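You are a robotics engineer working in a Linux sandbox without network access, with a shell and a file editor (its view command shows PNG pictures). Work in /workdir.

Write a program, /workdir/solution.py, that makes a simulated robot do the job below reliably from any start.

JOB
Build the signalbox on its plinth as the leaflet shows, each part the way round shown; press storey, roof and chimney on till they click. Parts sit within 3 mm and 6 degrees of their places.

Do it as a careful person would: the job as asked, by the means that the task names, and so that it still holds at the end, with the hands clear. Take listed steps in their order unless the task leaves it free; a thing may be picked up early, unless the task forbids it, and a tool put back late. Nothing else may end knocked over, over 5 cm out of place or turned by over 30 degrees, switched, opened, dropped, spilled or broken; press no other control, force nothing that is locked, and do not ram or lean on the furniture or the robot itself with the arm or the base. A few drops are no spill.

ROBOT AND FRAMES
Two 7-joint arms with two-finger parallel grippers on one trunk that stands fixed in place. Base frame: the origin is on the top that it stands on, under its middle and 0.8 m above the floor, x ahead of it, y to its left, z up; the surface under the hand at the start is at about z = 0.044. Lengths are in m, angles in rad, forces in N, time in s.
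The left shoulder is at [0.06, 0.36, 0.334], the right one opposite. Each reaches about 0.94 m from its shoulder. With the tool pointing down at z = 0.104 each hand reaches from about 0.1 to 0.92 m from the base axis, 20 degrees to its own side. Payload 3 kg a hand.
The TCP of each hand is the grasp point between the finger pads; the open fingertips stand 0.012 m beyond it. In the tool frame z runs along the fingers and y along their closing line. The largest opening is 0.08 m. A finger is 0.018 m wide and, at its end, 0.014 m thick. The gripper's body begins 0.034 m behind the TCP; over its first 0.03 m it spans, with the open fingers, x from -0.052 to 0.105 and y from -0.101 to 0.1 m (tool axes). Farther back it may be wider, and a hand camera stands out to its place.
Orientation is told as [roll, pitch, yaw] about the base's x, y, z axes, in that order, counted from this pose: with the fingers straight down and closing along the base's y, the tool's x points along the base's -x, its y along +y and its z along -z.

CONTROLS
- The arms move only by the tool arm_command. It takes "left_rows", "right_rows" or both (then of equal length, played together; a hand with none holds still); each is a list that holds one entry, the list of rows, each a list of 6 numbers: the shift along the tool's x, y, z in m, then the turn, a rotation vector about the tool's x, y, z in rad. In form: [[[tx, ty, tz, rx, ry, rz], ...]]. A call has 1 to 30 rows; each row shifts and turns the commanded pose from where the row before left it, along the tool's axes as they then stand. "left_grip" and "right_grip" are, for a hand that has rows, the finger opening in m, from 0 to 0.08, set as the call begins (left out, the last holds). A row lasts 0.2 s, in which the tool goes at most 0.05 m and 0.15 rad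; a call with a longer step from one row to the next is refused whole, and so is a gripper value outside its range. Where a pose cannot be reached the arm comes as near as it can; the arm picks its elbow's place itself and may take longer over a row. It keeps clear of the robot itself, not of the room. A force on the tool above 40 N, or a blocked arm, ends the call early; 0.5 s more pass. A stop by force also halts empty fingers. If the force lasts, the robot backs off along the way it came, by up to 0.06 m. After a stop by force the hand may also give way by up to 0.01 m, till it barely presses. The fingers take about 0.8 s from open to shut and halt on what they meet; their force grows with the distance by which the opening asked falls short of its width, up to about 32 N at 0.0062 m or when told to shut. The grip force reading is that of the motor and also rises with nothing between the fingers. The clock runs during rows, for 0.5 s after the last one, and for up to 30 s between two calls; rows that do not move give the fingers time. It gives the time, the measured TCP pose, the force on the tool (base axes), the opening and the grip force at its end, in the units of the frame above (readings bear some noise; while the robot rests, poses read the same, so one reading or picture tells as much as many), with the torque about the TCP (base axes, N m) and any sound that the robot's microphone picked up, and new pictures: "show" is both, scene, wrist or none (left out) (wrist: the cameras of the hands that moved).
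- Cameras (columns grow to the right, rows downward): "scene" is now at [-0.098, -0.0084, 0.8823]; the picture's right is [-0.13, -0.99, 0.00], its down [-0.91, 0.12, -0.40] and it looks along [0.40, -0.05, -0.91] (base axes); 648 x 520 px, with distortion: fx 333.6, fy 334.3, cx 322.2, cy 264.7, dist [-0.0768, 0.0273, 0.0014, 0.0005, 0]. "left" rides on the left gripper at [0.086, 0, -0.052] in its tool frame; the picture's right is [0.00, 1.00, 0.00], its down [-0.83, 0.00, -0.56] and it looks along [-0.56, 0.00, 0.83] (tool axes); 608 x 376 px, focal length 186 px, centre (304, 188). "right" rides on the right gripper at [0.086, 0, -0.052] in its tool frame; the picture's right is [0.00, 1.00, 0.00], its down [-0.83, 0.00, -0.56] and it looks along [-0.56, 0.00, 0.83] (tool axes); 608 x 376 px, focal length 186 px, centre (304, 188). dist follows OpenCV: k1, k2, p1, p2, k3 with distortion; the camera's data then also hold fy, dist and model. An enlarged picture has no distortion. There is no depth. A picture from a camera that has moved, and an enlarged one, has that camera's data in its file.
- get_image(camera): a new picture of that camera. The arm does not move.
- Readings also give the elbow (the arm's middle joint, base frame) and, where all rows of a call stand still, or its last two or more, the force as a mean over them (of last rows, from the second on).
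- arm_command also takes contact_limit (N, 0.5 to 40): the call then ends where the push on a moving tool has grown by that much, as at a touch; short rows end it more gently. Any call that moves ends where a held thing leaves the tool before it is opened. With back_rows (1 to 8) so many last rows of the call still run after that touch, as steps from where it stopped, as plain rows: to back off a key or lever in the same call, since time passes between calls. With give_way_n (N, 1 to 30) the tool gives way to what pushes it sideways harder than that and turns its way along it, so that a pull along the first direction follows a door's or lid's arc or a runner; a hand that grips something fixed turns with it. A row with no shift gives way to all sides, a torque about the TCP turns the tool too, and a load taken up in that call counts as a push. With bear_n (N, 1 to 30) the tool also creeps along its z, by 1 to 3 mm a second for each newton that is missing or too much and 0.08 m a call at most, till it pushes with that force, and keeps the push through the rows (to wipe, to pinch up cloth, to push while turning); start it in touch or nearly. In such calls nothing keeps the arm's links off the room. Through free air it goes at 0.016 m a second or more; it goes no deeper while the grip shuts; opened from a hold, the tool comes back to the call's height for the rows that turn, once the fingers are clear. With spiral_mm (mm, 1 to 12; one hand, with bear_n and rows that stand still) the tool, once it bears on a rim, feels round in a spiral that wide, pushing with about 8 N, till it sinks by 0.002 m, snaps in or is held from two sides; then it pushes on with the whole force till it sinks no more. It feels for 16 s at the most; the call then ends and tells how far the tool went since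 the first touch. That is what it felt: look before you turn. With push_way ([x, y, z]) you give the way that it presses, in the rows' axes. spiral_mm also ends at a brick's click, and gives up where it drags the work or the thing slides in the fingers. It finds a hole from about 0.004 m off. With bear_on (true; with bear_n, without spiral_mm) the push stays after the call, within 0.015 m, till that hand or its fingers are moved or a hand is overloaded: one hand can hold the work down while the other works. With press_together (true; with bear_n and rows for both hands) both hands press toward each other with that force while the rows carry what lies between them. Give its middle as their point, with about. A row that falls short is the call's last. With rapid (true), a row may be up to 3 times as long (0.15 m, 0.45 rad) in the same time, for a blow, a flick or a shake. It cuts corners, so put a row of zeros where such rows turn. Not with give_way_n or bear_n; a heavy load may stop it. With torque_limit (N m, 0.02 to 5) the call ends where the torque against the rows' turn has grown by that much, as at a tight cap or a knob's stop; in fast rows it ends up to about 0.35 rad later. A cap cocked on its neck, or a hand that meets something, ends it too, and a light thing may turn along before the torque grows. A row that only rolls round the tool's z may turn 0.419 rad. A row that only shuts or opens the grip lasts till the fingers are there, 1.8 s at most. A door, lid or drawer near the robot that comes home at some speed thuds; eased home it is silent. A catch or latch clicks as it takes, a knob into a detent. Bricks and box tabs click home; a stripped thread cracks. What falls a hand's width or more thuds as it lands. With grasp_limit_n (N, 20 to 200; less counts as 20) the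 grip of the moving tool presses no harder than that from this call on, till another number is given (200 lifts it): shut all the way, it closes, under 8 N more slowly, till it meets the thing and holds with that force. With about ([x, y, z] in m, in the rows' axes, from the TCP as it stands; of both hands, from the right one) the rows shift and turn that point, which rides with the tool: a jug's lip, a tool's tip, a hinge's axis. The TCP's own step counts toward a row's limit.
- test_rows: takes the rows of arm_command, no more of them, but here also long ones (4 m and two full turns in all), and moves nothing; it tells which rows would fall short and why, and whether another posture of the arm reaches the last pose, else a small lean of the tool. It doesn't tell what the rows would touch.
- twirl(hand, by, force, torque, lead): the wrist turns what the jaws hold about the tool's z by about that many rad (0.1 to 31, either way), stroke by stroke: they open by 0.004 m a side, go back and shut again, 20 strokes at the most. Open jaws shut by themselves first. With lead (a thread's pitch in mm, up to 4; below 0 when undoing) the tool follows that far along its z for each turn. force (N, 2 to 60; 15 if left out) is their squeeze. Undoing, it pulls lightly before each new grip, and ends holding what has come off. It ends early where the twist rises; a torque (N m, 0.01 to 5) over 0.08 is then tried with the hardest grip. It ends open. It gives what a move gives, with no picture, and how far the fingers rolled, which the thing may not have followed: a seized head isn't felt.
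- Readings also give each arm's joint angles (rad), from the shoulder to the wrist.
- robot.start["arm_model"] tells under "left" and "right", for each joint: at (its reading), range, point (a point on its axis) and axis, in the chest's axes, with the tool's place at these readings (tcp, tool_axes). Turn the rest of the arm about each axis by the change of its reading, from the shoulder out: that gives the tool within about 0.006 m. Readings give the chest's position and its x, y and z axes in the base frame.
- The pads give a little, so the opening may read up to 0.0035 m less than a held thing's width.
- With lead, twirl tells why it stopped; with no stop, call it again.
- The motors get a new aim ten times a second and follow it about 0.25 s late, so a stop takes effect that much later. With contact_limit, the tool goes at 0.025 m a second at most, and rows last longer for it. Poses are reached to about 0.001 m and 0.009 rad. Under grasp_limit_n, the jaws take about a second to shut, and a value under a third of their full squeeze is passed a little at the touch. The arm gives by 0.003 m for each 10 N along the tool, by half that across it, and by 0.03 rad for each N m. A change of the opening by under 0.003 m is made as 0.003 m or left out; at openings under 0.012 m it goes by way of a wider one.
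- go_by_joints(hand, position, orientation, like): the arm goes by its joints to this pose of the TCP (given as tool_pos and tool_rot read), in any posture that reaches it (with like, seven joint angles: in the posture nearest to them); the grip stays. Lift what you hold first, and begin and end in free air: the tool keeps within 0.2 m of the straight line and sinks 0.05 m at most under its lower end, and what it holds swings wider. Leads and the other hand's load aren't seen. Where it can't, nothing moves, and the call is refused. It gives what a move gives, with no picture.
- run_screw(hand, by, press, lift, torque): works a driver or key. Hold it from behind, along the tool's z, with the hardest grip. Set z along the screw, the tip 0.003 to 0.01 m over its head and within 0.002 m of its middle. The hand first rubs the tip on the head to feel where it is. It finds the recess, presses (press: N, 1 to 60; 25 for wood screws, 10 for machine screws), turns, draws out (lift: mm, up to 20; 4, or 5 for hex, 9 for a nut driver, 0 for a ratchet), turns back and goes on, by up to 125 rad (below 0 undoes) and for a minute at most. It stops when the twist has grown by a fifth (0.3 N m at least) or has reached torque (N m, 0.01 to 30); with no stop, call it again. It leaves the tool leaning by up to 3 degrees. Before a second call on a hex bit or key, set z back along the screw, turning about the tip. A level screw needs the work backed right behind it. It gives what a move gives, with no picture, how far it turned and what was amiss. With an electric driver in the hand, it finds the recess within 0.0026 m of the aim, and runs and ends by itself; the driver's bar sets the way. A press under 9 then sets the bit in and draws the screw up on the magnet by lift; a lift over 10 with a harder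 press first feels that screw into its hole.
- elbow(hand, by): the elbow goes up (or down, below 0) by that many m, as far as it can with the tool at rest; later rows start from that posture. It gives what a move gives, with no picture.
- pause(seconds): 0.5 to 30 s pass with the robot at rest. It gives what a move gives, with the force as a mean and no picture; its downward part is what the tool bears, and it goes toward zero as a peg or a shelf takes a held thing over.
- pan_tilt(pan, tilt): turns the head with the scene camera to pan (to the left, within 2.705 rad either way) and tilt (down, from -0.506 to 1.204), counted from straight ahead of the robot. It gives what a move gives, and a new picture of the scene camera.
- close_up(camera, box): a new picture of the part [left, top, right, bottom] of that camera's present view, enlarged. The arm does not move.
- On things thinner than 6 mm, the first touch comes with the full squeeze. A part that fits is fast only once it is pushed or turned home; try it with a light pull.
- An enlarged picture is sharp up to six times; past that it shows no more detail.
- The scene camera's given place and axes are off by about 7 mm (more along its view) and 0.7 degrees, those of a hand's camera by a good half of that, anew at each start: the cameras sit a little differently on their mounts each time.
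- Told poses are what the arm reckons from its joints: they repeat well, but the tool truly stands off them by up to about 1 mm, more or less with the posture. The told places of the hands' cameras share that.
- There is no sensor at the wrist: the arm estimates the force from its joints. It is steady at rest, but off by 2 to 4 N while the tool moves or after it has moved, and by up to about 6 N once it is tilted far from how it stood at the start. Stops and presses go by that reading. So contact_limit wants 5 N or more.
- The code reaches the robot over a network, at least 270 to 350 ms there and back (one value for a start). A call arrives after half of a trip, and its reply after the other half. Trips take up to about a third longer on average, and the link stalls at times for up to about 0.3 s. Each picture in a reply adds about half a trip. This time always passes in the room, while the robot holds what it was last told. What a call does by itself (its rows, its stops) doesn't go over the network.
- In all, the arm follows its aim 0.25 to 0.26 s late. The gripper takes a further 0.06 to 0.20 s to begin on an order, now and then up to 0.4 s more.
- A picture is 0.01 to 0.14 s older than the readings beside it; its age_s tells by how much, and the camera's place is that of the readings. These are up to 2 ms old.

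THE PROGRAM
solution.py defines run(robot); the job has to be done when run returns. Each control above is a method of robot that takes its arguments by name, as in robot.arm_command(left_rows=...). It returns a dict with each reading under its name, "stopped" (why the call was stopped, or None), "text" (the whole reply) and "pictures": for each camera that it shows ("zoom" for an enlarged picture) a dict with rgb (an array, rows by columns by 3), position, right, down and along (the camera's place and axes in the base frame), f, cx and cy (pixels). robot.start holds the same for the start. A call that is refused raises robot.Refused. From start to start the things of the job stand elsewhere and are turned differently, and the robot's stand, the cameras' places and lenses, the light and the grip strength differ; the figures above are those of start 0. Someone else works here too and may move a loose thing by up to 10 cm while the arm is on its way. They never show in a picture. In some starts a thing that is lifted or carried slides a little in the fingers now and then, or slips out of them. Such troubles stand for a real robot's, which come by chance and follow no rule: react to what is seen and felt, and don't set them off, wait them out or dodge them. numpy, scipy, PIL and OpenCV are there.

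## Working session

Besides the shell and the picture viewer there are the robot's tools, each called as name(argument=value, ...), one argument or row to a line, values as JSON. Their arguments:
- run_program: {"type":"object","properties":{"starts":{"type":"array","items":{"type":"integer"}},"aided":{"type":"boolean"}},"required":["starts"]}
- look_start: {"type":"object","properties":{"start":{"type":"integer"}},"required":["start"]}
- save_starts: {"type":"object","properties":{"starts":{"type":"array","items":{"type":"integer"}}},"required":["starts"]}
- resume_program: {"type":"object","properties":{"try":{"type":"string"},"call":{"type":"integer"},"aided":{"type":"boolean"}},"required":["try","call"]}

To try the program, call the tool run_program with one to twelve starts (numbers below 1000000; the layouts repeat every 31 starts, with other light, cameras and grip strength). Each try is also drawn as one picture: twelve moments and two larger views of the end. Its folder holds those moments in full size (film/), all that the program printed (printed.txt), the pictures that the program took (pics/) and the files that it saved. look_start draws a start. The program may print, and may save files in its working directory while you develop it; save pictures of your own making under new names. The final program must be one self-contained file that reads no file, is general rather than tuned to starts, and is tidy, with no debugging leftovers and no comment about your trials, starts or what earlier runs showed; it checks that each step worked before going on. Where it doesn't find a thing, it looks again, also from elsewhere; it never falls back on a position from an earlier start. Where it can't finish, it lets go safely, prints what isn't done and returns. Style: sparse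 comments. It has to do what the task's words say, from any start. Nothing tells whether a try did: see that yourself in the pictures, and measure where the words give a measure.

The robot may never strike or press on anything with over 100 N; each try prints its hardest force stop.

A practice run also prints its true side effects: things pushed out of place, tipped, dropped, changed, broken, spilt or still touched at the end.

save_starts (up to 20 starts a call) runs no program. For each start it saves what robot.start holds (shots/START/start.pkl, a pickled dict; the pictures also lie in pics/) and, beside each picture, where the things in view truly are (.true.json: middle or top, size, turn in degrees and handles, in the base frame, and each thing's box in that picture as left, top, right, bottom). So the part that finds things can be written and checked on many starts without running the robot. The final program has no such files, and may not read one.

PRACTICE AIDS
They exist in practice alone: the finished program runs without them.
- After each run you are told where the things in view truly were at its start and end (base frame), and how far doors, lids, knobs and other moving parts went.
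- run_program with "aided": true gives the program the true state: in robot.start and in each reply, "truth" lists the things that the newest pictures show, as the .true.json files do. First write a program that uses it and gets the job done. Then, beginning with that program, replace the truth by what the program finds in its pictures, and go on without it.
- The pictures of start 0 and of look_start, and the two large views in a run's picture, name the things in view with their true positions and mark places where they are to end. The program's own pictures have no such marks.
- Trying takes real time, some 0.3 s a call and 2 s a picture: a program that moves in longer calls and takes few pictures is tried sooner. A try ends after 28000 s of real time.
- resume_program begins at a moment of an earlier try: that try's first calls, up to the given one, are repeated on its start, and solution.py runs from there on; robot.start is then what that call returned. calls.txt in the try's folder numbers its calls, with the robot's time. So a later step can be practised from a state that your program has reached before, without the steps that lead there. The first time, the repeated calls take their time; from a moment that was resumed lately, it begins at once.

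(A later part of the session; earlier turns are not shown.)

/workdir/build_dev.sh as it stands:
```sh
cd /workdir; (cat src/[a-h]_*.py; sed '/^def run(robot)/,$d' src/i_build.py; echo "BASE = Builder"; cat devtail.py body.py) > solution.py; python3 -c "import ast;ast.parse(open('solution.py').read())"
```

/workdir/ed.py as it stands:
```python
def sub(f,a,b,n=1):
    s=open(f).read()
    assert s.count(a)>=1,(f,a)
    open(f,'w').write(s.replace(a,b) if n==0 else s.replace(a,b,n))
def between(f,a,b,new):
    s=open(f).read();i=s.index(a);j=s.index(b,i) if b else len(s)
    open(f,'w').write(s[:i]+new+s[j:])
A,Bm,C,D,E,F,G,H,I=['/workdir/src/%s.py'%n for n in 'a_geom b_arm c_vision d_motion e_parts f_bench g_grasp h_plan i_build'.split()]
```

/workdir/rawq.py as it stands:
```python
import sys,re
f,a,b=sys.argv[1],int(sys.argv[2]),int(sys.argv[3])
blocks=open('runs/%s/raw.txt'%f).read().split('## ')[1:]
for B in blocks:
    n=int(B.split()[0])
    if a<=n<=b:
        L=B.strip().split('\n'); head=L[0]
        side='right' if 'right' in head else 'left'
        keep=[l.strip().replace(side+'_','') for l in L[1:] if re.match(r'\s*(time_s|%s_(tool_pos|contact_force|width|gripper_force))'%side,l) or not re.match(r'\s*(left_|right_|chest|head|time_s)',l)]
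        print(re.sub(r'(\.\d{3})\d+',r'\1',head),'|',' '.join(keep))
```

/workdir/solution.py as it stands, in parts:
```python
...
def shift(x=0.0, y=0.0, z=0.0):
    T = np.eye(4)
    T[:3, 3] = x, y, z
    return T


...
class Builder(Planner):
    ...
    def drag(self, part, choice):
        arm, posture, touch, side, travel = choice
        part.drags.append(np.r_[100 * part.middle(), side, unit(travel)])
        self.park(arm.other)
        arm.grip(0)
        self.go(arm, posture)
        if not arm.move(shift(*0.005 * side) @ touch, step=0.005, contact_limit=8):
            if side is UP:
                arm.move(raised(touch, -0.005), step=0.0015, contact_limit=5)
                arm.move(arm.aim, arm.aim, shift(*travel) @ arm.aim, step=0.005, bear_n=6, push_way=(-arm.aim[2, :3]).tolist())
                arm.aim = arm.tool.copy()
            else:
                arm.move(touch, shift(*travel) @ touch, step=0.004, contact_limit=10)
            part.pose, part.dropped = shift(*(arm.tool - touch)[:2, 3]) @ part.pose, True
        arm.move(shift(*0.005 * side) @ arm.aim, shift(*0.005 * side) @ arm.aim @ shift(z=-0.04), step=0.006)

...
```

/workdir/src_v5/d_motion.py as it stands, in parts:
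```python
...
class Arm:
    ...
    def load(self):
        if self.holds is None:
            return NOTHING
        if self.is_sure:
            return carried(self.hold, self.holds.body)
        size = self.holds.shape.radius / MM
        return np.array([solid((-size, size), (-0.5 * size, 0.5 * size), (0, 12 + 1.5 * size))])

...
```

View /workdir/v/a.png

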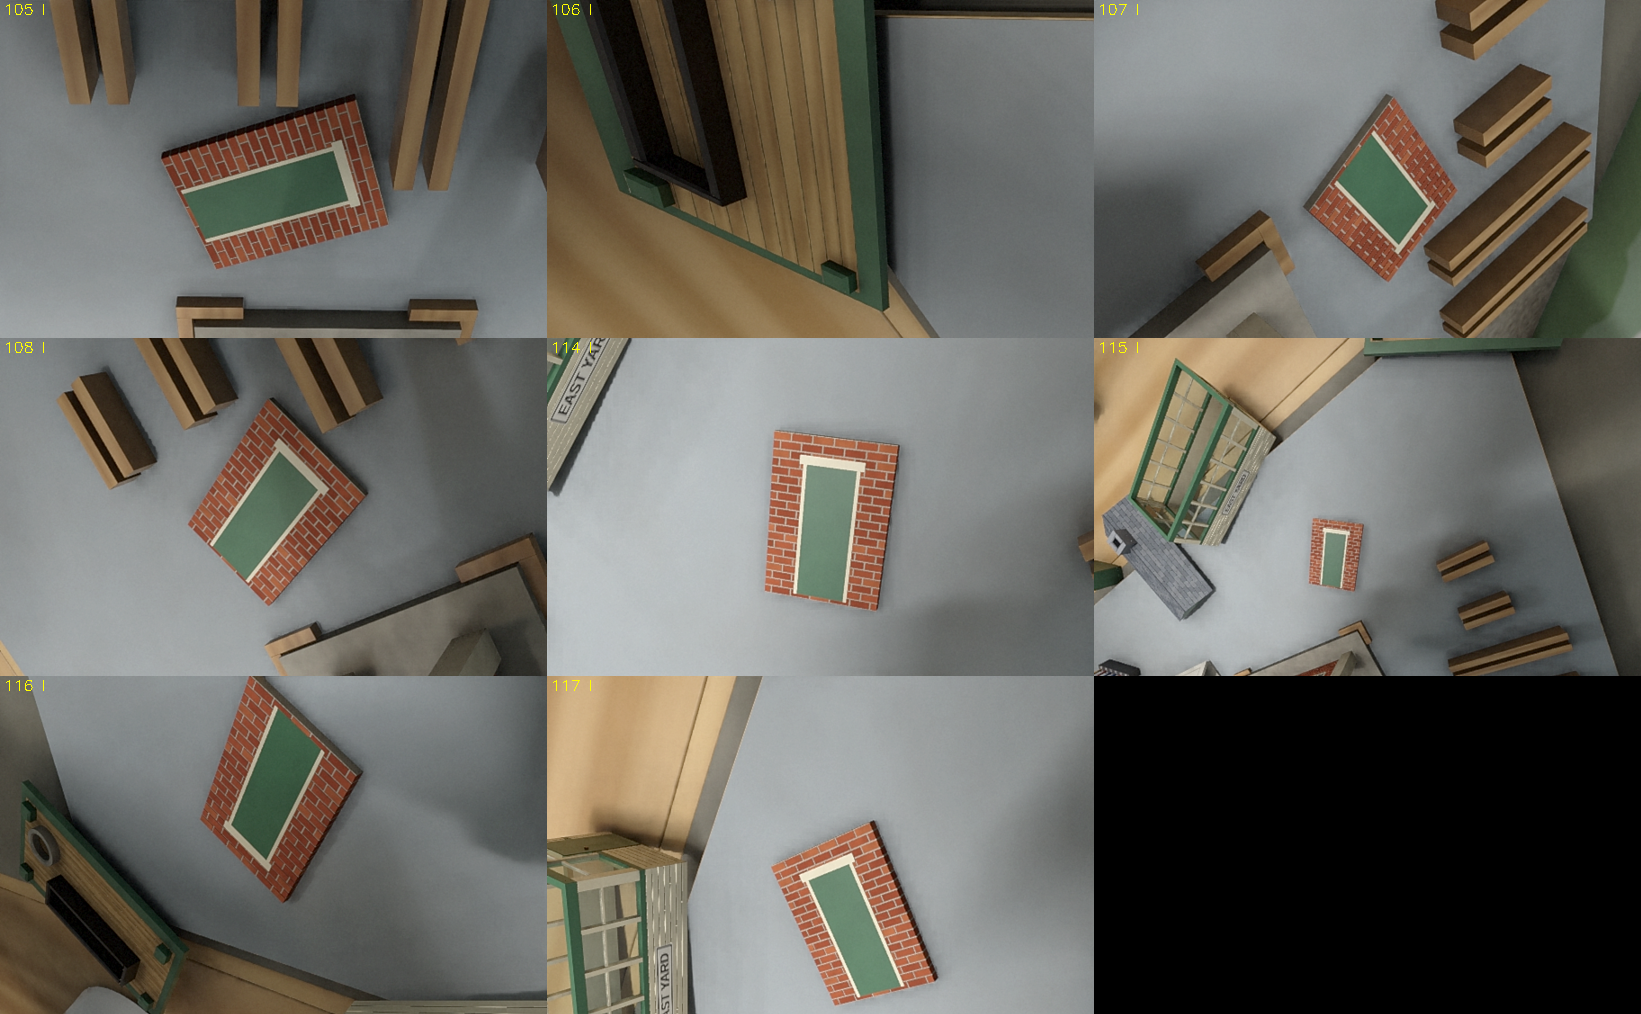

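```bash
cd /workdir; grep -n "strays" runs/028_start*/notes.txt runs/023*/notes.txt | cut -c1-200; python3 - <<'E'
import pickle,numpy as np
np.set_printoptions(precision=2,suppress=True,linewidth=200)
for r in ('028_start176','028_start163'):
    m=pickle.load(open(f'runs/{r}/moves.pkl','rb'))
    last={}
    for i,(h,q0,q1,o,w,ref) in enumerate(m):
        if h in last:
            j,(h0,a,b,_,_,rf)=last[h]
            if not rf and j==i-1 and np.abs(b-q0).max()>0.35:
                print(r,j,h,'from',a,'\n     like',b,'\n     got ',q0)
        last[h]=(i,m[i])
E
```

```text
runs/028_start163/notes.txt:168:[341 803s p97] TROUBLE the right arm strays from its way
runs/028_start176/notes.txt:49:[132 358s p38] TROUBLE the right arm strays from its way
028_start176 102 left from [ 1.13  0.17 -0.57  2.71  2.15 -0.08 -1.58] 
     like [ 1.18  0.32 -0.56  2.63  2.19 -0.01 -1.53] 
     got  [ 2.12  0.46 -1.44  2.83  1.5   0.26 -0.73]
028_start176 106 right from [ 0.   -0.75 -0.    1.6   0.    2.   -0.  ] 
     like [ 0.4  -0.74 -0.12  1.86  0.69  1.38 -0.1 ] 
     got  [-0.63 -0.77  0.24  1.8   1.25  1.88 -0.38]
028_start176 236 left from [-0.01 -0.69  0.05  1.46  0.03  2.09  0.05] 
     like [ 0.19 -0.71  0.06  1.73 -0.67  1.43 -0.46] 
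     got  [ 0.6  -0.7  -0.07  1.7  -0.92  1.6  -0.33]
028_start176 237 left from [ 0.6  -0.7  -0.07  1.7  -0.92  1.6  -0.33] 
     like [ 0.71 -0.7  -0.04  2.14 -1.85  0.55 -1.2 ] 
     got  [-0.55 -0.87  0.6   1.81 -2.57 -0.24  0.16]
028_start163 74 left from [ 1.1  -0.11 -0.2   2.81  0.82  0.17  1.12] 
     like [ 1.2   0.25 -0.23  2.6   1.73  0.18  0.29] 
     got  [ 1.28  0.1  -0.21  2.79  2.2   0.15 -0.1 ]
028_start163 160 right from [ 0.55 -1.09 -0.44  2.03  1.04  1.03 -1.05] 
     like [ 0.7  -1.19 -0.58  2.17  1.42  0.73 -1.42] 
     got  [ 0.27 -0.95 -0.54  2.17  1.7   1.12 -1.43]
028_start163 163 right from [ 0.21 -0.96 -0.56  2.33  2.08  0.96 -1.63] 
     like [ 0.48 -1.14 -0.65  2.41  2.26  0.59 -1.91] 
     got  [ 0.12 -0.95 -0.51  2.46  2.28  0.85 -1.66]
```

```bash
cd /workdir; python3 - <<'E'
from ed import *
sub(I,"shift(*travel) @ arm.aim, step=0.005, bear_n=6","shift(*travel) @ arm.aim, step=0.0035, bear_n=6")
E
sed -i 's/^PLAN, PARTS, LAST = .*/PLAN, PARTS, LAST = 4, range(4, 11), 10/' body_drop.py; cp body_drop.py body.py; sh build_dev.sh; tail -1 solution.py; cat t16.py | head -70
```

```text
PLAN, PARTS, LAST = 4, range(4, 11), 10
"""offline drop + recovery policy test: t16.py seed0 seed1 [part names]"""
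from dbg import *
import sys
B.note=lambda *w: None
def settle(p,T,r,n=70):
    scene=B.scene(p);com=np.average(p.body[:,:3],0,p.body[:,12:].prod(1))
    while separation(carried(T[None],p.body),scene)[0]<0: T=raised(T,.002)
    while separation(carried(raised(T,-.001)[None],p.body),scene)[0]>0: T=raised(T,-.001)
    for k in range(n):
        s=1 if k<n*.7 else .3
        st=r.normal(size=(150,6))*s*(.0006,.0006,.001,.04,.04,.005)*(r.random((150,6))<.6);st[0]=0
        c=apply(T,com);P=np.repeat(T[None],150,0);P[:,:3,:3]=Rotation.from_rotvec(st[:,3:]).as_matrix()@T[:3,:3];P[:,:3,3]=c+st[:,:3]-P[:,:3,:3]@com
        ok=separation(carried(P,p.body),scene,.002)>=0;ok[0]=True
        cost=st[:,2]+.15*np.linalg.norm(st[:,:2],axis=1)+1e-5*np.linalg.norm(st[:,3:],axis=1)+9*~ok
        T=P[cost.argmin()]
    return T
def case(seed,names):
    r=np.random.default_rng(seed);name=names[seed%len(names)];p=setup(int(r.integers(31)),name)
    for o in B.parts[:B.parts.index(p)]: o.fitted=True
    for o in B.parts: o.tries=0;o.visited=[];o.misses=[];o.aside=False;o.setbacks=[]
    while True:
        u=r.uniform(0.1,1);xy=(1-u)*p.middle()+u*B.seat_of(p)[:3,3]+r.normal(0,.04,3)
        rests=[x for x in UPRIGHT+TOPPLED if is_steady(p.shape,x)]
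        T=shift(xy[0],xy[1],0.016)@rot_z(r.uniform(0,7))@resting(p.shape,rests[r.integers(len(rests))])
        T=settle(p,T,r)
        if p.outline(T)[:,2].min()<.03: break
    p.pose=T;p.dropped=True
    return p,r
def policy(p,r):
    out=[]
    for k in range(6):
        p.tries+=1;c=B.choose_grasp(p)
        if c is None or c.value<DOUBTFUL:
            o=B.obstacle(p)
            if o: out.append('aside:'+o.name[:6]);o.pose=shift(0,-2,0);continue
            d=(c is None or p.tries%3) and B.choose_drag(p,0.002 if c else 0)
            if d:
                p.visited+=[p.middle(),p.middle()+d.travel]
                out.append(('top' if d.side is UP else 'side')+str(np.round(apply(inv(B.plinth.pose),B.plinth.pose[:3,3]+d.travel)[:2]*1e3).astype(int)));p.pose=settle(p,[m for _,m in zip(range(round(np.linalg.norm(d.travel)/.005)),B.sliding(p,np.arctan2(d.travel[1],d.travel[0])))][-1].pose,r);continue
        if c is None: return out+['FAIL']
        return out+['ok %.4f'%c.value]
    return out+['LONG']
if __name__=='__main__':
    names=sys.argv[2:] or ['long blind wall','short blind wall','window wall','door wall']
    for seed in eval(sys.argv[1]):
        t=time.process_time();p,r=case(seed,names);k=np.round(apply(inv(B.plinth.pose),p.middle())*1e3).astype(int);tilt=round(np.arccos(min(1,np.abs(p.pose[2,:3]).max()))/DEG)
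        print(seed,p.name[:9],k,tilt,*policy(p,r),'%.0fs'%(time.process_time()-t),flush=True)
```

run_program(
  starts=[187,203,211,214,216,222],
  aided=true,
)

```text
start 187: the program ran to its end; ended at 1287 s after 463 calls; force stops 0; side effects: none; picture: runs/029_start187/film.png
truly, at the start (base frame, m): long blind wall middle [0.497, 0.21, 0.044], turned -90.0 degrees; short blind wall middle [0.407, 0.21, 0.044], turned -90.0 degrees; door wall middle [0.362, 0.21, 0.044], turned -90.0 degrees; window wall middle [0.452, 0.21, 0.044], turned -90.0 degrees; plank floor middle [0.179, 0.252, 0.018], turned 53.0 degrees; lever frame middle [0.17, -0.296, 0.02], turned -78.0 degrees; black model heater middle [0.257, -0.36, 0.036], turned -90.0 degrees; green staircase middle [0.296, -0.286, 0.046], turned -17.0 degrees; glazed storey middle [0.16, 0.036, 0.028], turned -81.0 degrees; slate roof middle [0.169, -0.118, 0.021], turned -88.0 degrees; brick chimney middle [0.313, -0.474, 0.022], turned 68.0 degrees; digger stick middle [0.628, -0.462, 0.229], turned to -0.0 degrees (shut 0.0, open 28.0); stick push rod middle [0.655, -0.467, 0.261], turned to 0.0 degrees (shut 0.0, open 80.0); stick servo horn middle [0.661, -0.47, 0.237], turned to -0.0 degrees (shut 0.0, open 80.0); bucket rocker middle [0.603, -0.455, 0.184], turned to -0.0 degrees (shut 0.0, open 80.0); servo push rod middle [0.612, -0.472, 0.214], turned to 0.0 degrees (shut 0.0, open 80.0)
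truly, at the end (base frame, m): long blind wall middle [0.456, 0.029, 0.054], turned -90.0 degrees; short blind wall middle [0.43, -0.023, 0.054], turned 180.0 degrees; window wall middle [0.404, 0.029, 0.054], turned -90.0 degrees; plank floor middle [0.43, 0.029, 0.088], turned -90.0 degrees; lever frame middle [0.17, -0.296, 0.02], turned -78.0 degrees; black model heater middle [0.505, -0.022, 0.02], turned -161.0 degrees; green staircase middle [0.296, -0.286, 0.046], turned -17.0 degrees; glazed storey middle [0.16, 0.036, 0.028], turned -81.0 degrees; slate roof middle [0.169, -0.118, 0.021], turned -88.0 degrees; brick chimney middle [0.313, -0.473, 0.022], turned 68.0 degrees; stone plinth middle [0.43, 0.018, 0.049], turned -90.0 degrees; signalbox kit board middle [0.367, -0.12, 0.015], turned -90.0 degrees; yellow wagon fourth wheelset middle [0.594, -0.059, 0.024], turned to -0.0 degrees (shut 0.0, open 360.0); tied bundle of pipes middle [0.577, -0.167, 0.072], turned -90.0 degrees; pipe with the small wire loop middle [0.613, -0.155, 0.071], turned -90.0 degrees; yellow wagon middle [0.594, -0.172, 0.04], turned -90.0 degrees
truly, parts that move: digger stick turns from 0 (shut) to 28 (open) degrees: -0 at the start, -0 to -0 on the way, -0 at the end; stick push rod turns from 0 (shut) to 80 (open) degrees: 0 at the start, 0 to 0 on the way, 0 at the end; stick servo horn turns from 0 (shut) to 80 (open) degrees: -0 at the start, -0 to -0 on the way, -0 at the end; bucket rocker turns from 0 (shut) to 80 (open) degrees: -0 at the start, -0 to -0 on the way, -0 at the end; servo push rod turns from 0 (shut) to 80 (open) degrees: 0 at the start, 0 to 0 on the way, 0 at the end; yellow wagon fourth wheelset turns from 0 (shut) to 360 (open) degrees: -0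 at the start, -0 to -0 on the way, -0 at the end; bucket link turns from 0 (shut) to 80 (open) degrees: 0 at the start, 0 to 0 on the way, 0 at the end; yellow wagon third wheelset turns from 0 (shut) to 360 (open) degrees: -0 at the start, -0 to -0 on the way, -0 at the end
785s stopped (left hand): the arm was blocked (forearm on something outside); the commanded pose is now the measured one
914s the heater lies where no hand can take it
958s the heater lies where no hand can take it
olution.py", line 2378, in build
    self.advance(part)
    ~~~~~~~~~~~~^^^^^^
  File "solution.py", line 2465, in advance
    if part.tries > 12: raise KeyError('too many tries: ' + part.name)
                        ^^^^^^^^^^^^^^^^^^^^^^^^^^^^^^^^^^^^^^^^^^^^^^
KeyError: 'too many tries: heater'

1287s cpu 803 fitted 5

start 203: the program ran to its end; ended at 1818 s after 826 calls; force stops 0; side effects: none; picture: runs/029_start203/film.png
truly, at the start (base frame, m): long blind wall middle [0.447, 0.31, 0.044], turned -90.0 degrees; short blind wall middle [0.357, 0.31, 0.044], turned -90.0 degrees; door wall middle [0.312, 0.31, 0.044], turned -90.0 degrees; window wall middle [0.402, 0.31, 0.044], turned -90.0 degrees; plank floor middle [0.248, 0.36, 0.023], turned 79.0 degrees; lever frame middle [0.253, -0.116, 0.034], turned 128.0 degrees; black model heater middle [0.207, -0.26, 0.036], turned -90.0 degrees; green staircase middle [0.122, -0.011, 0.032], turned -163.0 degrees; glazed storey middle [0.26, 0.169, 0.042], turned -5.0 degrees; slate roof middle [0.115, -0.162, 0.021], turned 81.0 degrees; brick chimney middle [0.262, -0.386, 0.022], turned 54.0 degrees; tied bundle of pipes middle [0.527, -0.067, 0.072], turned -90.0 degrees; pipe with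 the small wire loop middle [0.563, -0.055, 0.071], turned -90.0 degrees; yellow wagon middle [0.544, -0.072, 0.04], turned -90.0 degrees; model yard hut middle [0.641, -0.036, 0.075], turned -90.0 degrees; yellow wagon fourth wheelset middle [0.544, 0.041, 0.024], turned to -0.0 degrees (shut 0.0, open 360.0)
truly, at the end (base frame, m): long blind wall middle [0.406, 0.13, 0.054], turned -90.0 degrees; short blind wall middle [0.38, 0.078, 0.054], turned 180.0 degrees; door wall middle [0.38, 0.182, 0.054], turned -180.0 degrees; window wall middle [0.354, 0.13, 0.054], turned -90.0 degrees; plank floor middle [0.381, 0.13, 0.088], turned -90.0 degrees; lever frame middle [0.372, 0.124, 0.108], turned -90.0 degrees; green staircase middle [0.375, 0.056, 0.056], turned -90.0 degrees; glazed storey middle [0.381, 0.13, 0.116], turned -90.0 degrees; slate roof middle [0.381, 0.13, 0.157], turned -90.0 degrees; brick chimney middle [0.381, 0.16, 0.185], turned -90.0 degrees; signalbox kit board middle [0.317, -0.02, 0.015], turned -90.0 degrees; stone plinth middle [0.38, 0.118, 0.049], turned -90.0 degrees; yellow wagon fourth wheelset middle [0.544, 0.041, 0.024], turned to -0.0 degrees (shut 0.0, open 360.0); tied bundle of pipes middle [0.527, -0.067, 0.072], turned -90.0 degrees; leaflet middle [0.39, -0.207, 0.147], turned -90.0 degrees; yellow wagon middle [0.544, -0.072, 0.04], turned -90.0 degrees
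truly, parts that move: yellow wagon fourth wheelset turns from 0 (shut) to 360 (open) degrees: -0 at the start, -0 to -0 on the way, -0 at the end; stick push rod turns from 0 (shut) to 80 (open) degrees: 0 at the start, 0 to 0 on the way, 0 at the end; digger stick turns from 0 (shut) to 28 (open) degrees: -0 at the start, -0 to -0 on the way, -0 at the end; bucket link turns from 0 (shut) to 80 (open) degrees: 0 at the start, 0 to 0 on the way, 0 at the end; servo push rod turns from 0 (shut) to 80 (open) degrees: 0 at the start, 0 to 0 on the way, 0 at the end; bucket rocker turns from 0 (shut) to 80 (open) degrees: -0 at the start, -0 to -0 on the way, -0 at the end; yellow wagon third wheelset turns from 0 (shut) to 360 (open) degrees: -0 at the start, -0 to -0 on the way, -0 at the end; lifting hook turns from 0 (shut) to 70 (open) degrees: -0 at the start, -0 to -0 on the way, -0 at the end
1161s the chimney is no longer where it was
1817s cpu 467 fitted 11

start 211: the program ran to its end; ended at 2067 s after 862 calls; force stops 0; side effects: none; picture: runs/029_start211/film.png
truly, at the start (base frame, m): long blind wall middle [0.497, 0.26, 0.044], turned -90.0 degrees; short blind wall middle [0.407, 0.26, 0.044], turned -90.0 degrees; door wall middle [0.362, 0.26, 0.044], turned -90.0 degrees; window wall middle [0.452, 0.26, 0.044], turned -90.0 degrees; plank floor middle [0.288, 0.339, 0.021], turned -107.0 degrees; lever frame middle [0.182, -0.313, 0.02], turned 92.0 degrees; black model heater middle [0.256, -0.455, 0.036], turned -52.0 degrees; green staircase middle [0.181, -0.22, 0.032], turned 163.0 degrees; glazed storey middle [0.209, 0.08, 0.042], turned -179.0 degrees; slate roof middle [0.242, -0.069, 0.031], turned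 148.0 degrees; brick chimney middle [0.29, -0.292, 0.022], turned 79.0 degrees; model goods shed middle [0.755, -0.15, 0.085], turned -90.0 degrees; model yard hut middle [0.691, -0.086, 0.075], turned -90.0 degrees; pipe with the small wire loop middle [0.613, -0.105, 0.071], turned -90.0 degrees; tied bundle of pipes middle [0.577, -0.116, 0.072], turned -90.0 degrees; digger stick middle [0.629, -0.412, 0.229], turned to -0.0 degrees (shut 0.0, open 28.0)
truly, at the end (base frame, m): long blind wall middle [0.456, 0.08, 0.054], turned 90.0 degrees; short blind wall middle [0.43, 0.028, 0.054], turned -180.0 degrees; door wall middle [0.43, 0.132, 0.054], turned -180.0 degrees; window wall middle [0.404, 0.08, 0.054], turned -90.0 degrees; plank floor middle [0.43, 0.08, 0.088], turned -90.0 degrees; lever frame middle [0.421, 0.075, 0.108], turned 90.0 degrees; black model heater middle [0.441, 0.117, 0.11], turned -22.0 degrees; green staircase middle [0.425, 0.007, 0.056], turned -90.0 degrees; glazed storey middle [0.43, 0.08, 0.116], turned -90.0 degrees; slate roof middle [0.43, 0.08, 0.156], turned -90.0 degrees; brick chimney middle [0.43, 0.11, 0.185], turned 179.0 degrees; signalbox kit board middle [0.367, -0.07, 0.015], turned -90.0 degrees; stone plinth middle [0.43, 0.068, 0.049], turned -90.0 degrees; yellow wagon fourth wheelset middle [0.594, -0.009, 0.024], turned to -0.0 degrees (shut 0.0, open 360.0); tied bundle of pipes middle [0.577, -0.116, 0.072], turned -90.0 degrees; yellow wagon third wheelset middle [0.594, -0.061, 0.024], turned to -0.0 degrees (shut 0.0, open 360.0)
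truly, parts that move: digger stick turns from 0 (shut) to 28 (open) degrees: -0 at the start, -0 to -0 on the way, -0 at the end; yellow wagon fourth wheelset turns from 0 (shut) to 360 (open) degrees: -0 at the start, -0 to -0 on the way, -0 at the end; yellow wagon third wheelset turns from 0 (shut) to 360 (open) degrees: -0 at the start, -0 to -0 on the way, -0 at the end; bucket link turns from 0 (shut) to 80 (open) degrees: 0 at the start, 0 to 0 on the way, 0 at the end; servo push rod turns from 0 (shut) to 80 (open) degrees: 0 at the start, 0 to 0 on the way, 0 at the end; bucket rocker turns from 0 (shut) to 80 (open) degrees: -0 at the start, -0 to -0 on the way, -0 at the end; digger coupler turns from 0 (shut) to 22 (open) degrees: -0 at the start, -0 to -0 on the way, -0 at the end; lifting hook turns from 0 (shut) to 70 (open) degrees: -0 at the start, -0 to -0 on the way, -0 at the end
439s the door wall is no longer where it was
475s the door wall is no longer where it was
512s the door wall is no longer where it was
2066s cpu 430 fitted 11

start 214: the program ran to its end; ended at 5853 s after 2805 calls; force stops 1, the hardest at 54 N; side effects: none; picture: runs/029_start214/film.png
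truly, at the start (base frame, m): long blind wall middle [0.497, 0.26, 0.044], turned -90.0 degrees; short blind wall middle [0.407, 0.26, 0.044], turned -90.0 degrees; door wall middle [0.362, 0.26, 0.044], turned -90.0 degrees; window wall middle [0.452, 0.26, 0.044], turned -90.0 degrees; plank floor middle [0.197, 0.285, 0.02], turned -104.0 degrees; lever frame middle [0.244, -0.231, 0.034], turned -74.0 degrees; black model heater middle [0.257, -0.31, 0.036], turned -90.0 degrees; green staircase middle [0.16, -0.144, 0.032], turned -105.0 degrees; glazed storey middle [0.179, 0.135, 0.036], turned 96.0 degrees; slate roof middle [0.23, -0.053, 0.031], turned 28.0 degrees; brick chimney middle [0.285, -0.307, 0.022], turned -170.0 degrees; tied bundle of pipes middle [0.577, -0.116, 0.072], turned -90.0 degrees; pipe with the small wire loop middle [0.613, -0.105, 0.071], turned -90.0 degrees; yellow wagon middle [0.594, -0.122, 0.04], turned -90.0 degrees; model yard hut middle [0.691, -0.086, 0.075], turned -90.0 degrees; leaflet middle [0.44, -0.257, 0.147], turned -90.0 degrees
truly, at the end (base frame, m): long blind wall middle [0.456, 0.08, 0.054], turned -90.0 degrees; short blind wall middle [0.429, 0.028, 0.054], turned -180.0 degrees; door wall middle [0.43, 0.132, 0.054], turned -180.0 degrees; window wall middle [0.404, 0.079, 0.054], turned -90.0 degrees; plank floor middle [0.43, 0.079, 0.088], turned -90.0 degrees; lever frame middle [0.362, 0.026, 0.023], turned -90.0 degrees; black model heater middle [0.441, 0.116, 0.11], turned -42.0 degrees; green staircase middle [0.16, -0.144, 0.032], turned -105.0 degrees; glazed storey middle [0.301, 0.015, 0.042], turned 119.0 degrees; slate roof middle [0.229, -0.053, 0.031], turned 27.0 degrees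; brick chimney middle [0.285, -0.307, 0.022], turned -170.0 degrees; stone plinth middle [0.43, 0.068, 0.049], turned -90.0 degrees; yellow wagon fourth wheelset middle [0.594, -0.009, 0.024], turned to -0.0 degrees (shut 0.0, open 360.0); pipe with the small wire loop middle [0.613, -0.105, 0.071], turned -90.0 degrees; tied bundle of pipes middle [0.577, -0.116, 0.072], turned -90.0 degrees; model yard hut middle [0.691, -0.086, 0.075], turned -90.0 degrees
truly, parts that move: yellow wagon fourth wheelset turns from 0 (shut) to 360 (open) degrees: -0 at the start, -0 to -0 on the way, -0 at the end; bucket link turns from 0 (shut) to 80 (open) degrees: 0 at the start, 0 to 0 on the way, 0 at the end; servo push rod turns from 0 (shut) to 80 (open) degrees: 0 at the start, 0 to 0 on the way, 0 at the end; bucket rocker turns from 0 (shut) to 80 (open) degrees: -0 at the start, -0 to -0 on the way, -0 at the end; digger stick turns from 0 (shut) to 28 (open) degrees: -0 at the start, -0 to -0 on the way, -0 at the end; yellow wagon third wheelset turns from 0 (shut) to 360 (open) degrees: -0 at the start, -0 to -0 on the way, -0 at the end; red wagon fourth wheelset turns from 0 (shut) to 360 (open) degrees: 0 at the start, 0 to 0 on the way, 0 at the end; lifting hook turns from 0 (shut) to 70 (open) degrees: -0 at the start, -0 to -0 on the way, -0 at the end
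603s the fingers met something on the way to the floor
1199s stopped (left hand): the force on the tool passed its limit at 54 N (the readings are from after the stop); the commanded pose is now the measured one
1686s the lever frame is not to be found
on.py", line 2378, in build
    self.advance(part)
    ~~~~~~~~~~~~^^^^^^
  File "solution.py", line 2465, in advance
    if part.tries > 12: raise KeyError('too many tries: ' + part.name)
                        ^^^^^^^^^^^^^^^^^^^^^^^^^^^^^^^^^^^^^^^^^^^^^^
KeyError: 'too many tries: lever frame'

5852s cpu 900 fitted 6

start 216: the program ran to its end; ended at 1893 s after 756 calls; force stops 0; side effects: none; picture: runs/029_start216/film.png
truly, at the start (base frame, m): long blind wall middle [0.497, 0.26, 0.044], turned -90.0 degrees; short blind wall middle [0.407, 0.26, 0.044], turned -90.0 degrees; door wall middle [0.362, 0.26, 0.044], turned -90.0 degrees; window wall middle [0.452, 0.26, 0.044], turned -90.0 degrees; plank floor middle [0.179, -0.059, 0.013], turned 93.0 degrees; lever frame middle [0.171, -0.26, 0.006], turned 89.0 degrees; black model heater middle [0.257, -0.31, 0.036], turned -90.0 degrees; glazed storey middle [0.315, 0.126, 0.042], turned 77.0 degrees; slate roof middle [0.186, 0.218, 0.027], turned 179.0 degrees; brick chimney middle [0.304, -0.336, 0.022], turned 28.0 degrees; stick push rod middle [0.655, -0.417, 0.261], turned to 0.0 degrees (shut 0.0, open 80.0); digger stick middle [0.629, -0.412, 0.229], turned to -0.0 degrees (shut 0.0, open 28.0); servo horn middle [0.626, -0.425, 0.238], turned to -0.0 degrees (shut 0.0, open 80.0); stick servo horn middle [0.661, -0.42, 0.237], turned to -0.0 degrees (shut 0.0, open 80.0); servo push rod middle [0.612,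 -0.422, 0.214], turned to 0.0 degrees (shut 0.0, open 80.0); bucket rocker middle [0.603, -0.405, 0.184], turned to -0.0 degrees (shut 0.0, open 80.0)
truly, at the end (base frame, m): long blind wall middle [0.456, 0.08, 0.054], turned -90.0 degrees; short blind wall middle [0.429, 0.028, 0.054], turned 179.0 degrees; door wall middle [0.43, 0.132, 0.054], turned 180.0 degrees; window wall middle [0.404, 0.08, 0.054], turned -90.0 degrees; plank floor middle [0.43, 0.08, 0.088], turned -90.0 degrees; lever frame middle [0.422, 0.074, 0.108], turned 90.0 degrees; black model heater middle [0.442, 0.115, 0.11], turned -91.0 degrees; green staircase middle [0.158, 0.106, 0.032], turned -20.0 degrees; glazed storey middle [0.269, 0.074, 0.043], turned 107.0 degrees; slate roof middle [0.185, 0.218, 0.027], turned 180.0 degrees; brick chimney middle [0.304, -0.336, 0.022], turned 28.0 degrees; signalbox kit board middle [0.367, -0.07, 0.015], turned -90.0 degrees; stone plinth middle [0.429, 0.068, 0.049], turned -90.0 degrees; leaflet middle [0.44, -0.257, 0.147], turned -90.0 degrees; yellow wagon fourth wheelset middle [0.594, -0.009, 0.024], turned to -0.0 degrees (shut 0.0, open 360.0); tied bundle of pipes middle [0.577, -0.116, 0.072], turned -90.0 degrees
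truly, parts that move: stick push rod turns from 0 (shut) to 80 (open) degrees: 0 at the start, 0 to 0 on the way, 0 at the end; digger stick turns from 0 (shut) to 28 (open) degrees: -0 at the start, -0 to -0 on the way, -0 at the end; servo horn turns from 0 (shut) to 80 (open) degrees: -0 at the start, -0 to -0 on the way, -0 at the end; stick servo horn turns from 0 (shut) to 80 (open) degrees: -0 at the start, -0 to -0 on the way, -0 at the end; servo push rod turns from 0 (shut) to 80 (open) degrees: 0 at the start, 0 to 0 on the way, 0 at the end; bucket rocker turns from 0 (shut) to 80 (open) degrees: -0 at the start, -0 to -0 on the way, -0 at the end; yellow wagon fourth wheelset turns from 0 (shut) to 360 (open) degrees: -0 at the start, -0 to -0 on the way, -0 at the end; bucket link turns from 0 (shut) to 80 (open) degrees: 0 at the start, 0 to 0 on the way, 0 at the end
olution.py", line 2378, in build
    self.advance(part)
    ~~~~~~~~~~~~^^^^^^
  File "solution.py", line 2465, in advance
    if part.tries > 12: raise KeyError('too many tries: ' + part.name)
                        ^^^^^^^^^^^^^^^^^^^^^^^^^^^^^^^^^^^^^^^^^^^^^^
KeyError: 'too many tries: storey'

1893s cpu 513 fitted 7

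start 222: the program ran to its end; ended at 1628 s after 778 calls; force stops 1, the hardest at 40 N; side effects: none; picture: runs/029_start222/film.png
truly, at the start (base frame, m): long blind wall middle [0.497, 0.26, 0.044], turned -90.0 degrees; short blind wall middle [0.407, 0.26, 0.044], turned -90.0 degrees; door wall middle [0.362, 0.26, 0.044], turned -90.0 degrees; window wall middle [0.452, 0.26, 0.044], turned -90.0 degrees; plank floor middle [0.372, 0.359, 0.018], turned 82.0 degrees; lever frame middle [0.211, -0.278, 0.034], turned 135.0 degrees; black model heater middle [0.257, -0.31, 0.036], turned -90.0 degrees; green staircase middle [0.293, -0.175, 0.046], turned 125.0 degrees; glazed storey middle [0.161, 0.17, 0.036], turned -174.0 degrees; slate roof middle [0.164, -0.067, 0.021], turned 83.0 degrees; brick chimney middle [0.261, -0.429, 0.022], turned 146.0 degrees; tied bundle of pipes middle [0.577, -0.116, 0.072], turned -90.0 degrees; pipe with the small wire loop middle [0.613, -0.105, 0.071], turned -90.0 degrees; yellow wagon middle [0.594, -0.122, 0.04], turned -90.0 degrees; model yard hut middle [0.691, -0.086, 0.075], turned -90.0 degrees; model goods shed middle [0.755, -0.15, 0.085], turned -90.0 degrees
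truly, at the end (base frame, m): long blind wall middle [0.456, 0.079, 0.054], turned -90.0 degrees; short blind wall middle [0.43, 0.027, 0.054], turned 180.0 degrees; door wall middle [0.43, 0.132, 0.054], turned 180.0 degrees; window wall middle [0.404, 0.08, 0.054], turned -90.0 degrees; plank floor middle [0.43, 0.08, 0.088], turned -90.0 degrees; lever frame middle [0.421, 0.074, 0.108], turned -90.0 degrees; black model heater middle [0.441, 0.116, 0.11], turned -67.0 degrees; green staircase middle [0.425, 0.006, 0.056], turned -90.0 degrees; glazed storey middle [0.43, 0.08, 0.116], turned -89.0 degrees; slate roof middle [0.43, 0.08, 0.156], turned -90.0 degrees; brick chimney middle [0.429, 0.11, 0.185], turned 180.0 degrees; signalbox kit board middle [0.367, -0.07, 0.015], turned -90.0 degrees; stone plinth middle [0.43, 0.068, 0.049], turned -90.0 degrees; yellow wagon fourth wheelset middle [0.594, -0.009, 0.024], turned to -0.0 degrees (shut 0.0, open 360.0); tied bundle of pipes middle [0.577, -0.116, 0.072], turned -90.0 degrees; yellow wagon third wheelset middle [0.594, -0.061, 0.024], turned to -0.0 degrees (shut 0.0, open 360.0)
truly, parts that move: yellow wagon fourth wheelset turns from 0 (shut) to 360 (open) degrees: -0 at the start, -0 to -0 on the way, -0 at the end; bucket link turns from 0 (shut) to 80 (open) degrees: 0 at the start, 0 to 0 on the way, 0 at the end; servo push rod turns from 0 (shut) to 80 (open) degrees: 0 at the start, 0 to 0 on the way, 0 at the end; bucket rocker turns from 0 (shut) to 80 (open) degrees: -0 at the start, -0 to -0 on the way, -0 at the end; digger stick turns from 0 (shut) to 28 (open) degrees: -0 at the start, -0 to -0 on the way, -0 at the end; yellow wagon third wheelset turns from 0 (shut) to 360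 (open) degrees: -0 at the start, -0 to -0 on the way, -0 at the end; stick push rod turns from 0 (shut) to 80 (open) degrees: 0 at the start, 0 to 0 on the way, 0 at the end; stick servo horn turns from 0 (shut) to 80 (open) degrees: -0 at the start, -0 to -0 on the way, -0 at the end
1014s the storey has slid in the fingers
1206s the right hand met something
1386s the fingers did not close on the stairs
1628s cpu 234 fitted 11
```

```bash
cd /workdir; cat nn.sh; for s in 187 203 211 214 216 222; do echo "== $s"; grep -E "TROUBLE|=====" runs/029_start$s/notes.txt | cut -c1-130 | awk '{k=$0; sub(/^\[[^]]*\] /,"",k); if(k!=p)print; p=k}' | tail -n +5 | head -40; done
```

```text
grep -v -E 'steady|  at|lower|survey|calibrate|review|  pushed|  bore|^ \[' /workdir/runs/$1/notes.txt | cut -c1-${2:-190}
== 187
[189 388s p63] ===== floor
[208 430s p67] TROUBLE test drop floor [0.39 0.06 0.17]
[315 702s p88] ===== heater
[351 785s p91] TROUBLE stopped (left hand): the arm was blocked (forearm on something outside); the commanded pose is now the meas
[398 880s p95] TROUBLE test drop heater [0.43 0.04 0.16]
[412 914s p100] TROUBLE the heater lies where no hand can take it
== 203
[206 415s p63] ===== floor
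[228 466s p67] TROUBLE test drop floor [0.32 0.24 0.11]
[266 555s p78] ===== heater
[309 641s p88] ===== lever frame
[336 691s p92] TROUBLE test drop lever frame [ 0.3  -0.02  0.15]
[336 691s p92] ===== heater
[345 709s p96] ===== lever frame
[445 916s p117] ===== storey
[490 1003s p129] ===== roof
[530 1086s p139] ===== chimney
[547 1161s p142] TROUBLE the chimney is no longer where it was
[638 1420s p157] TROUBLE test drop chimney [ 0.31 -0.12  0.16]
[691 1518s p172] ===== stairs
[710 1567s p175] TROUBLE test drop stairs [0.24 0.   0.17]
== 211
[181 439s p60] TROUBLE the door wall is no longer where it was
[246 589s p78] ===== floor
[265 639s p81] TROUBLE test drop floor [0.42 0.1  0.18]
[301 716s p94] ===== heater
[347 827s p102] ===== lever frame
[364 894s p106] TROUBLE the lever frame is no longer where it was
[377 920s p109] ===== stairs
[400 986s p113] TROUBLE test drop stairs [ 0.31 -0.1   0.19]
[400 986s p113] ===== heater
[409 1004s p117] ===== lever frame
[427 1052s p120] TROUBLE the right arm did not get through
[462 1130s p124] TROUBLE the fingers met something on the way to the lever frame
[501 1224s p131] ===== chimney
[537 1337s p136] ===== lever frame
[563 1403s p139] TROUBLE test drop lever frame [ 0.23 -0.23  0.17]
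[563 1403s p139] ===== heater
[573 1424s p143] ===== lever frame
[618 1536s p156] ===== storey
[639 1577s p162] TROUBLE test drop storey [0.26 0.08 0.09]
[639 1577s p162] ===== heater
[647 1598s p166] ===== lever frame
[659 1637s p171] ===== storey
[706 1735s p186] ===== roof
[743 1814s p195] ===== chimney
[779 1890s p204] ===== stairs
== 214
[188 402s p61] ===== floor
[197 419s p64] ===== storey
[219 476s p69] TROUBLE test drop storey [0.3  0.11 0.12]
[219 476s p69] ===== floor
[248 539s p72] TROUBLE test drop floor [0.38 0.12 0.19]
[271 603s p78] TROUBLE the fingers met something on the way to the floor
[324 722s p90] ===== heater
[378 832s p100] ===== lever frame
[403 889s p104] TROUBLE test drop lever frame [0.4  0.04 0.14]
[403 889s p104] ===== heater
[411 906s p108] ===== lever frame
[523 1199s p146] TROUBLE stopped (left hand): the force on the tool passed its limit at 54 N (the readings are from after the stop
[752 1686s p211] TROUBLE the lever frame is not to be found
== 216
[195 421s p61] ===== floor
[239 499s p71] ===== heater
[297 619s p81] ===== lever frame
[323 682s p85] TROUBLE test drop lever frame [ 0.3  -0.1   0.19]
[323 682s p85] ===== heater
[336 717s p89] ===== lever frame
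[432 929s p110] ===== storey
[461 1002s p116] TROUBLE test drop storey [0.35 0.14 0.2 ]
[461 1002s p116] ===== heater
[483 1042s p120] ===== lever frame
[497 1076s p124] ===== storey
== 222
[188 413s p61] ===== floor
[208 464s p64] TROUBLE test drop floor [0.39 0.27 0.15]
[244 549s p77] ===== heater
[301 666s p87] ===== lever frame
[362 779s p97] ===== storey
[384 826s p102] TROUBLE test drop storey [0.29 0.13 0.11]
[384 826s p102] ===== heater
[394 849s p106] ===== lever frame
[404 872s p110] ===== storey
[480 1014s p127] TROUBLE the storey has slid in the fingers
[507 1065s p134] ===== roof
[543 1139s p144] ===== chimney
[574 1206s p147] TROUBLE the right hand met something
[597 1244s p154] ===== stairs
[616 1292s p157] TROUBLE test drop stairs [ 0.33 -0.13  0.17]
[651 1386s p163] TROUBLE the fingers did not close on the stairs
[709 1535s p170] TROUBLE stopped (left hand): the arm was blocked (forearm on something outside); the commanded pose is now the me
```

```bash
cd /workdir; sh nn.sh 029_start187 170 | awk '/===== heater/{f=1} f' | head -30; python3 rawq.py 029_start187 345 352 | cut -c1-330
```

```text
[315 702s p88] ===== heater
[328 730s p90] examine heater 0.87 [0.89 0.88] [0.43 0.42]
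[328 730s p90] found heater [ 257.5 -359.5   14.9] [-0.   0.  42.3] off truth [0.5 0.5 0.6] [0.93 0.97]
[329 730s p91] grasp right 0.28 way 0 merit 0.69 onward 0.86 seat [ 0.9  0.  19.4] [0. 6. 0.]
[329 730s p91] grasp left 0.28 way 0 merit 0.45 onward 0.95 seat [-5.7  0.  20.6] [  0. -15.   0.]
[351 785s p91] stop ft hand): the arm was blocked (forearm on something outside) ['the left forearm leant on something, up to 47 N', 'hardest press of base, trunk or arm 
[351 785s p91] TROUBLE stopped (left hand): the arm was blocked (forearm on something outside); the commanded pose is now the measured one
[352 787s p91] stop ft hand): the arm was blocked (forearm on something outside) ['the left forearm leant on something, up to 36 N', 'hardest press of base, trunk or arm 
[353 788s p91] stop None ['the left forearm leant on something, up to 19 N', 'hardest press of base, trunk or arm so far: 46 N']
[354 790s p91] stop None ['the left forearm leant on something, up to 14 N', 'hardest press of base, trunk or arm so far: 46 N']
[355 792s p91] stop None ['hardest press of base, trunk or arm so far: 46 N']
[356 794s p91] stop None ['hardest press of base, trunk or arm so far: 46 N']
[357 795s p91] stop None ['hardest press of base, trunk or arm so far: 46 N']
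[358 797s p91] stop None ['hardest press of base, trunk or arm so far: 46 N']
[359 800s p91] stop None ['hardest press of base, trunk or arm so far: 46 N']
[360 803s p91] stop None ['hardest press of base, trunk or arm so far: 46 N']
[362 806s p92] stop None ['hardest press of base, trunk or arm so far: 46 N']
[363 808s p92] stop None ['hardest press of base, trunk or arm so far: 46 N']
[364 813s p92] stop None ['hardest press of base, trunk or arm so far: 46 N']
[365 814s p92] stop None ['hardest press of base, trunk or arm so far: 46 N']
[366 814s p93] examine heater 0.87 [0.9  0.91] [0.42 0.41]
[366 814s p93] found heater [ 257.4 -359.8   14.9] [-0.1 -0.1  3.8] off truth [0.4 0.2 0.6] [0.96 0.93]
[367 814s p94] grasp right 0.3 way 0 merit 0.69 onward 0.86 seat [ 0.9  0.  19.4] [  0.  -6. 180.]
[368 823s p94] stop None ['hardest press of base, trunk or arm so far: 46 N']
[369 825s p94] stop None ['hardest press of base, trunk or arm so far: 46 N']
[370 827s p94] stop None ['hardest press of base, trunk or arm so far: 46 N']
[371 828s p94] stop None ['hardest press of base, trunk or arm so far: 46 N']
[372 830s p94] stop None ['hardest press of base, trunk or arm so far: 46 N']
[373 831s p94] stop None ['hardest press of base, trunk or arm so far: 46 N']
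[374 833s p94] stop None ['hardest press of base, trunk or arm so far: 46 N']
345 go_by_joints {'hand': 'left', 'position': [0.310, 0.086, 0.312]}  | time_s: 771.6 tool_pos: [0.31, 0.0867, 0.3129] contact_force: [-2.8, -0.5, -3.2] width: 0.0228 gripper_force: 0.1
346 go_by_joints {'hand': 'left', 'position': [0.308, 0.084, 0.378]}  | time_s: 773.0 tool_pos: [0.3086, 0.0847, 0.3783] contact_force: [-0.8, 0.1, -0.7] width: 0.0228 gripper_force: 0.1
347 go_by_joints {'hand': 'left', 'position': [0.296, 0.088, 0.442]}  | time_s: 774.4 tool_pos: [0.2962, 0.0881, 0.4431] contact_force: [-1.1, 1.1, -1.6] width: 0.0228 gripper_force: 0.0
348 go_by_joints {'hand': 'left', 'position': [0.272, 0.098, 0.502]}  | time_s: 775.8 tool_pos: [0.2735, 0.0984, 0.5025] contact_force: [-1.5, 0.0, -4.5] width: 0.0228 gripper_force: 0.0
349 go_by_joints {'hand': 'left', 'position': [0.239, 0.113, 0.556]}  | time_s: 777.2 tool_pos: [0.2393, 0.1138, 0.5564] contact_force: [0.1, -0.1, -2.5] width: 0.0228 gripper_force: 0.1
350 arm_command {'left_rows': 5}  | time_s: 779.4 tool_pos: [0.1981, 0.1338, 0.6021] contact_force: [-1.3, -0.4, -1.8] width: 0.0228 gripper_force: 0.1 left joints allow a turn about the tool's z of: [2.094, -3.665]
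351 go_by_joints {'hand': 'left', 'position': [0.150, 0.156, 0.637]}  | time_s: 784.6 tool_pos: [0.224, 0.1581, 0.6715] contact_force: [-1.2, -0.7, -3.9] width: 0.0228 gripper_force: 0.1 the left forearm leant on something, up to 47 N hardest press of base, trunk or arm so far: 46 N stops so far: 1 stopped (left hand): the arm w
352 go_by_joints {'hand': 'left', 'position': [0.303, 0.204, 0.716]}  | time_s: 786.8 tool_pos: [0.2233, 0.1577, 0.6709] contact_force: [-1.9, 1.4, -1.8] width: 0.0228 gripper_force: 0.0 the left forearm leant on something, up to 36 N hardest press of base, trunk or arm so far: 46 N stops so far: 2 stopped (left hand): the arm w
```

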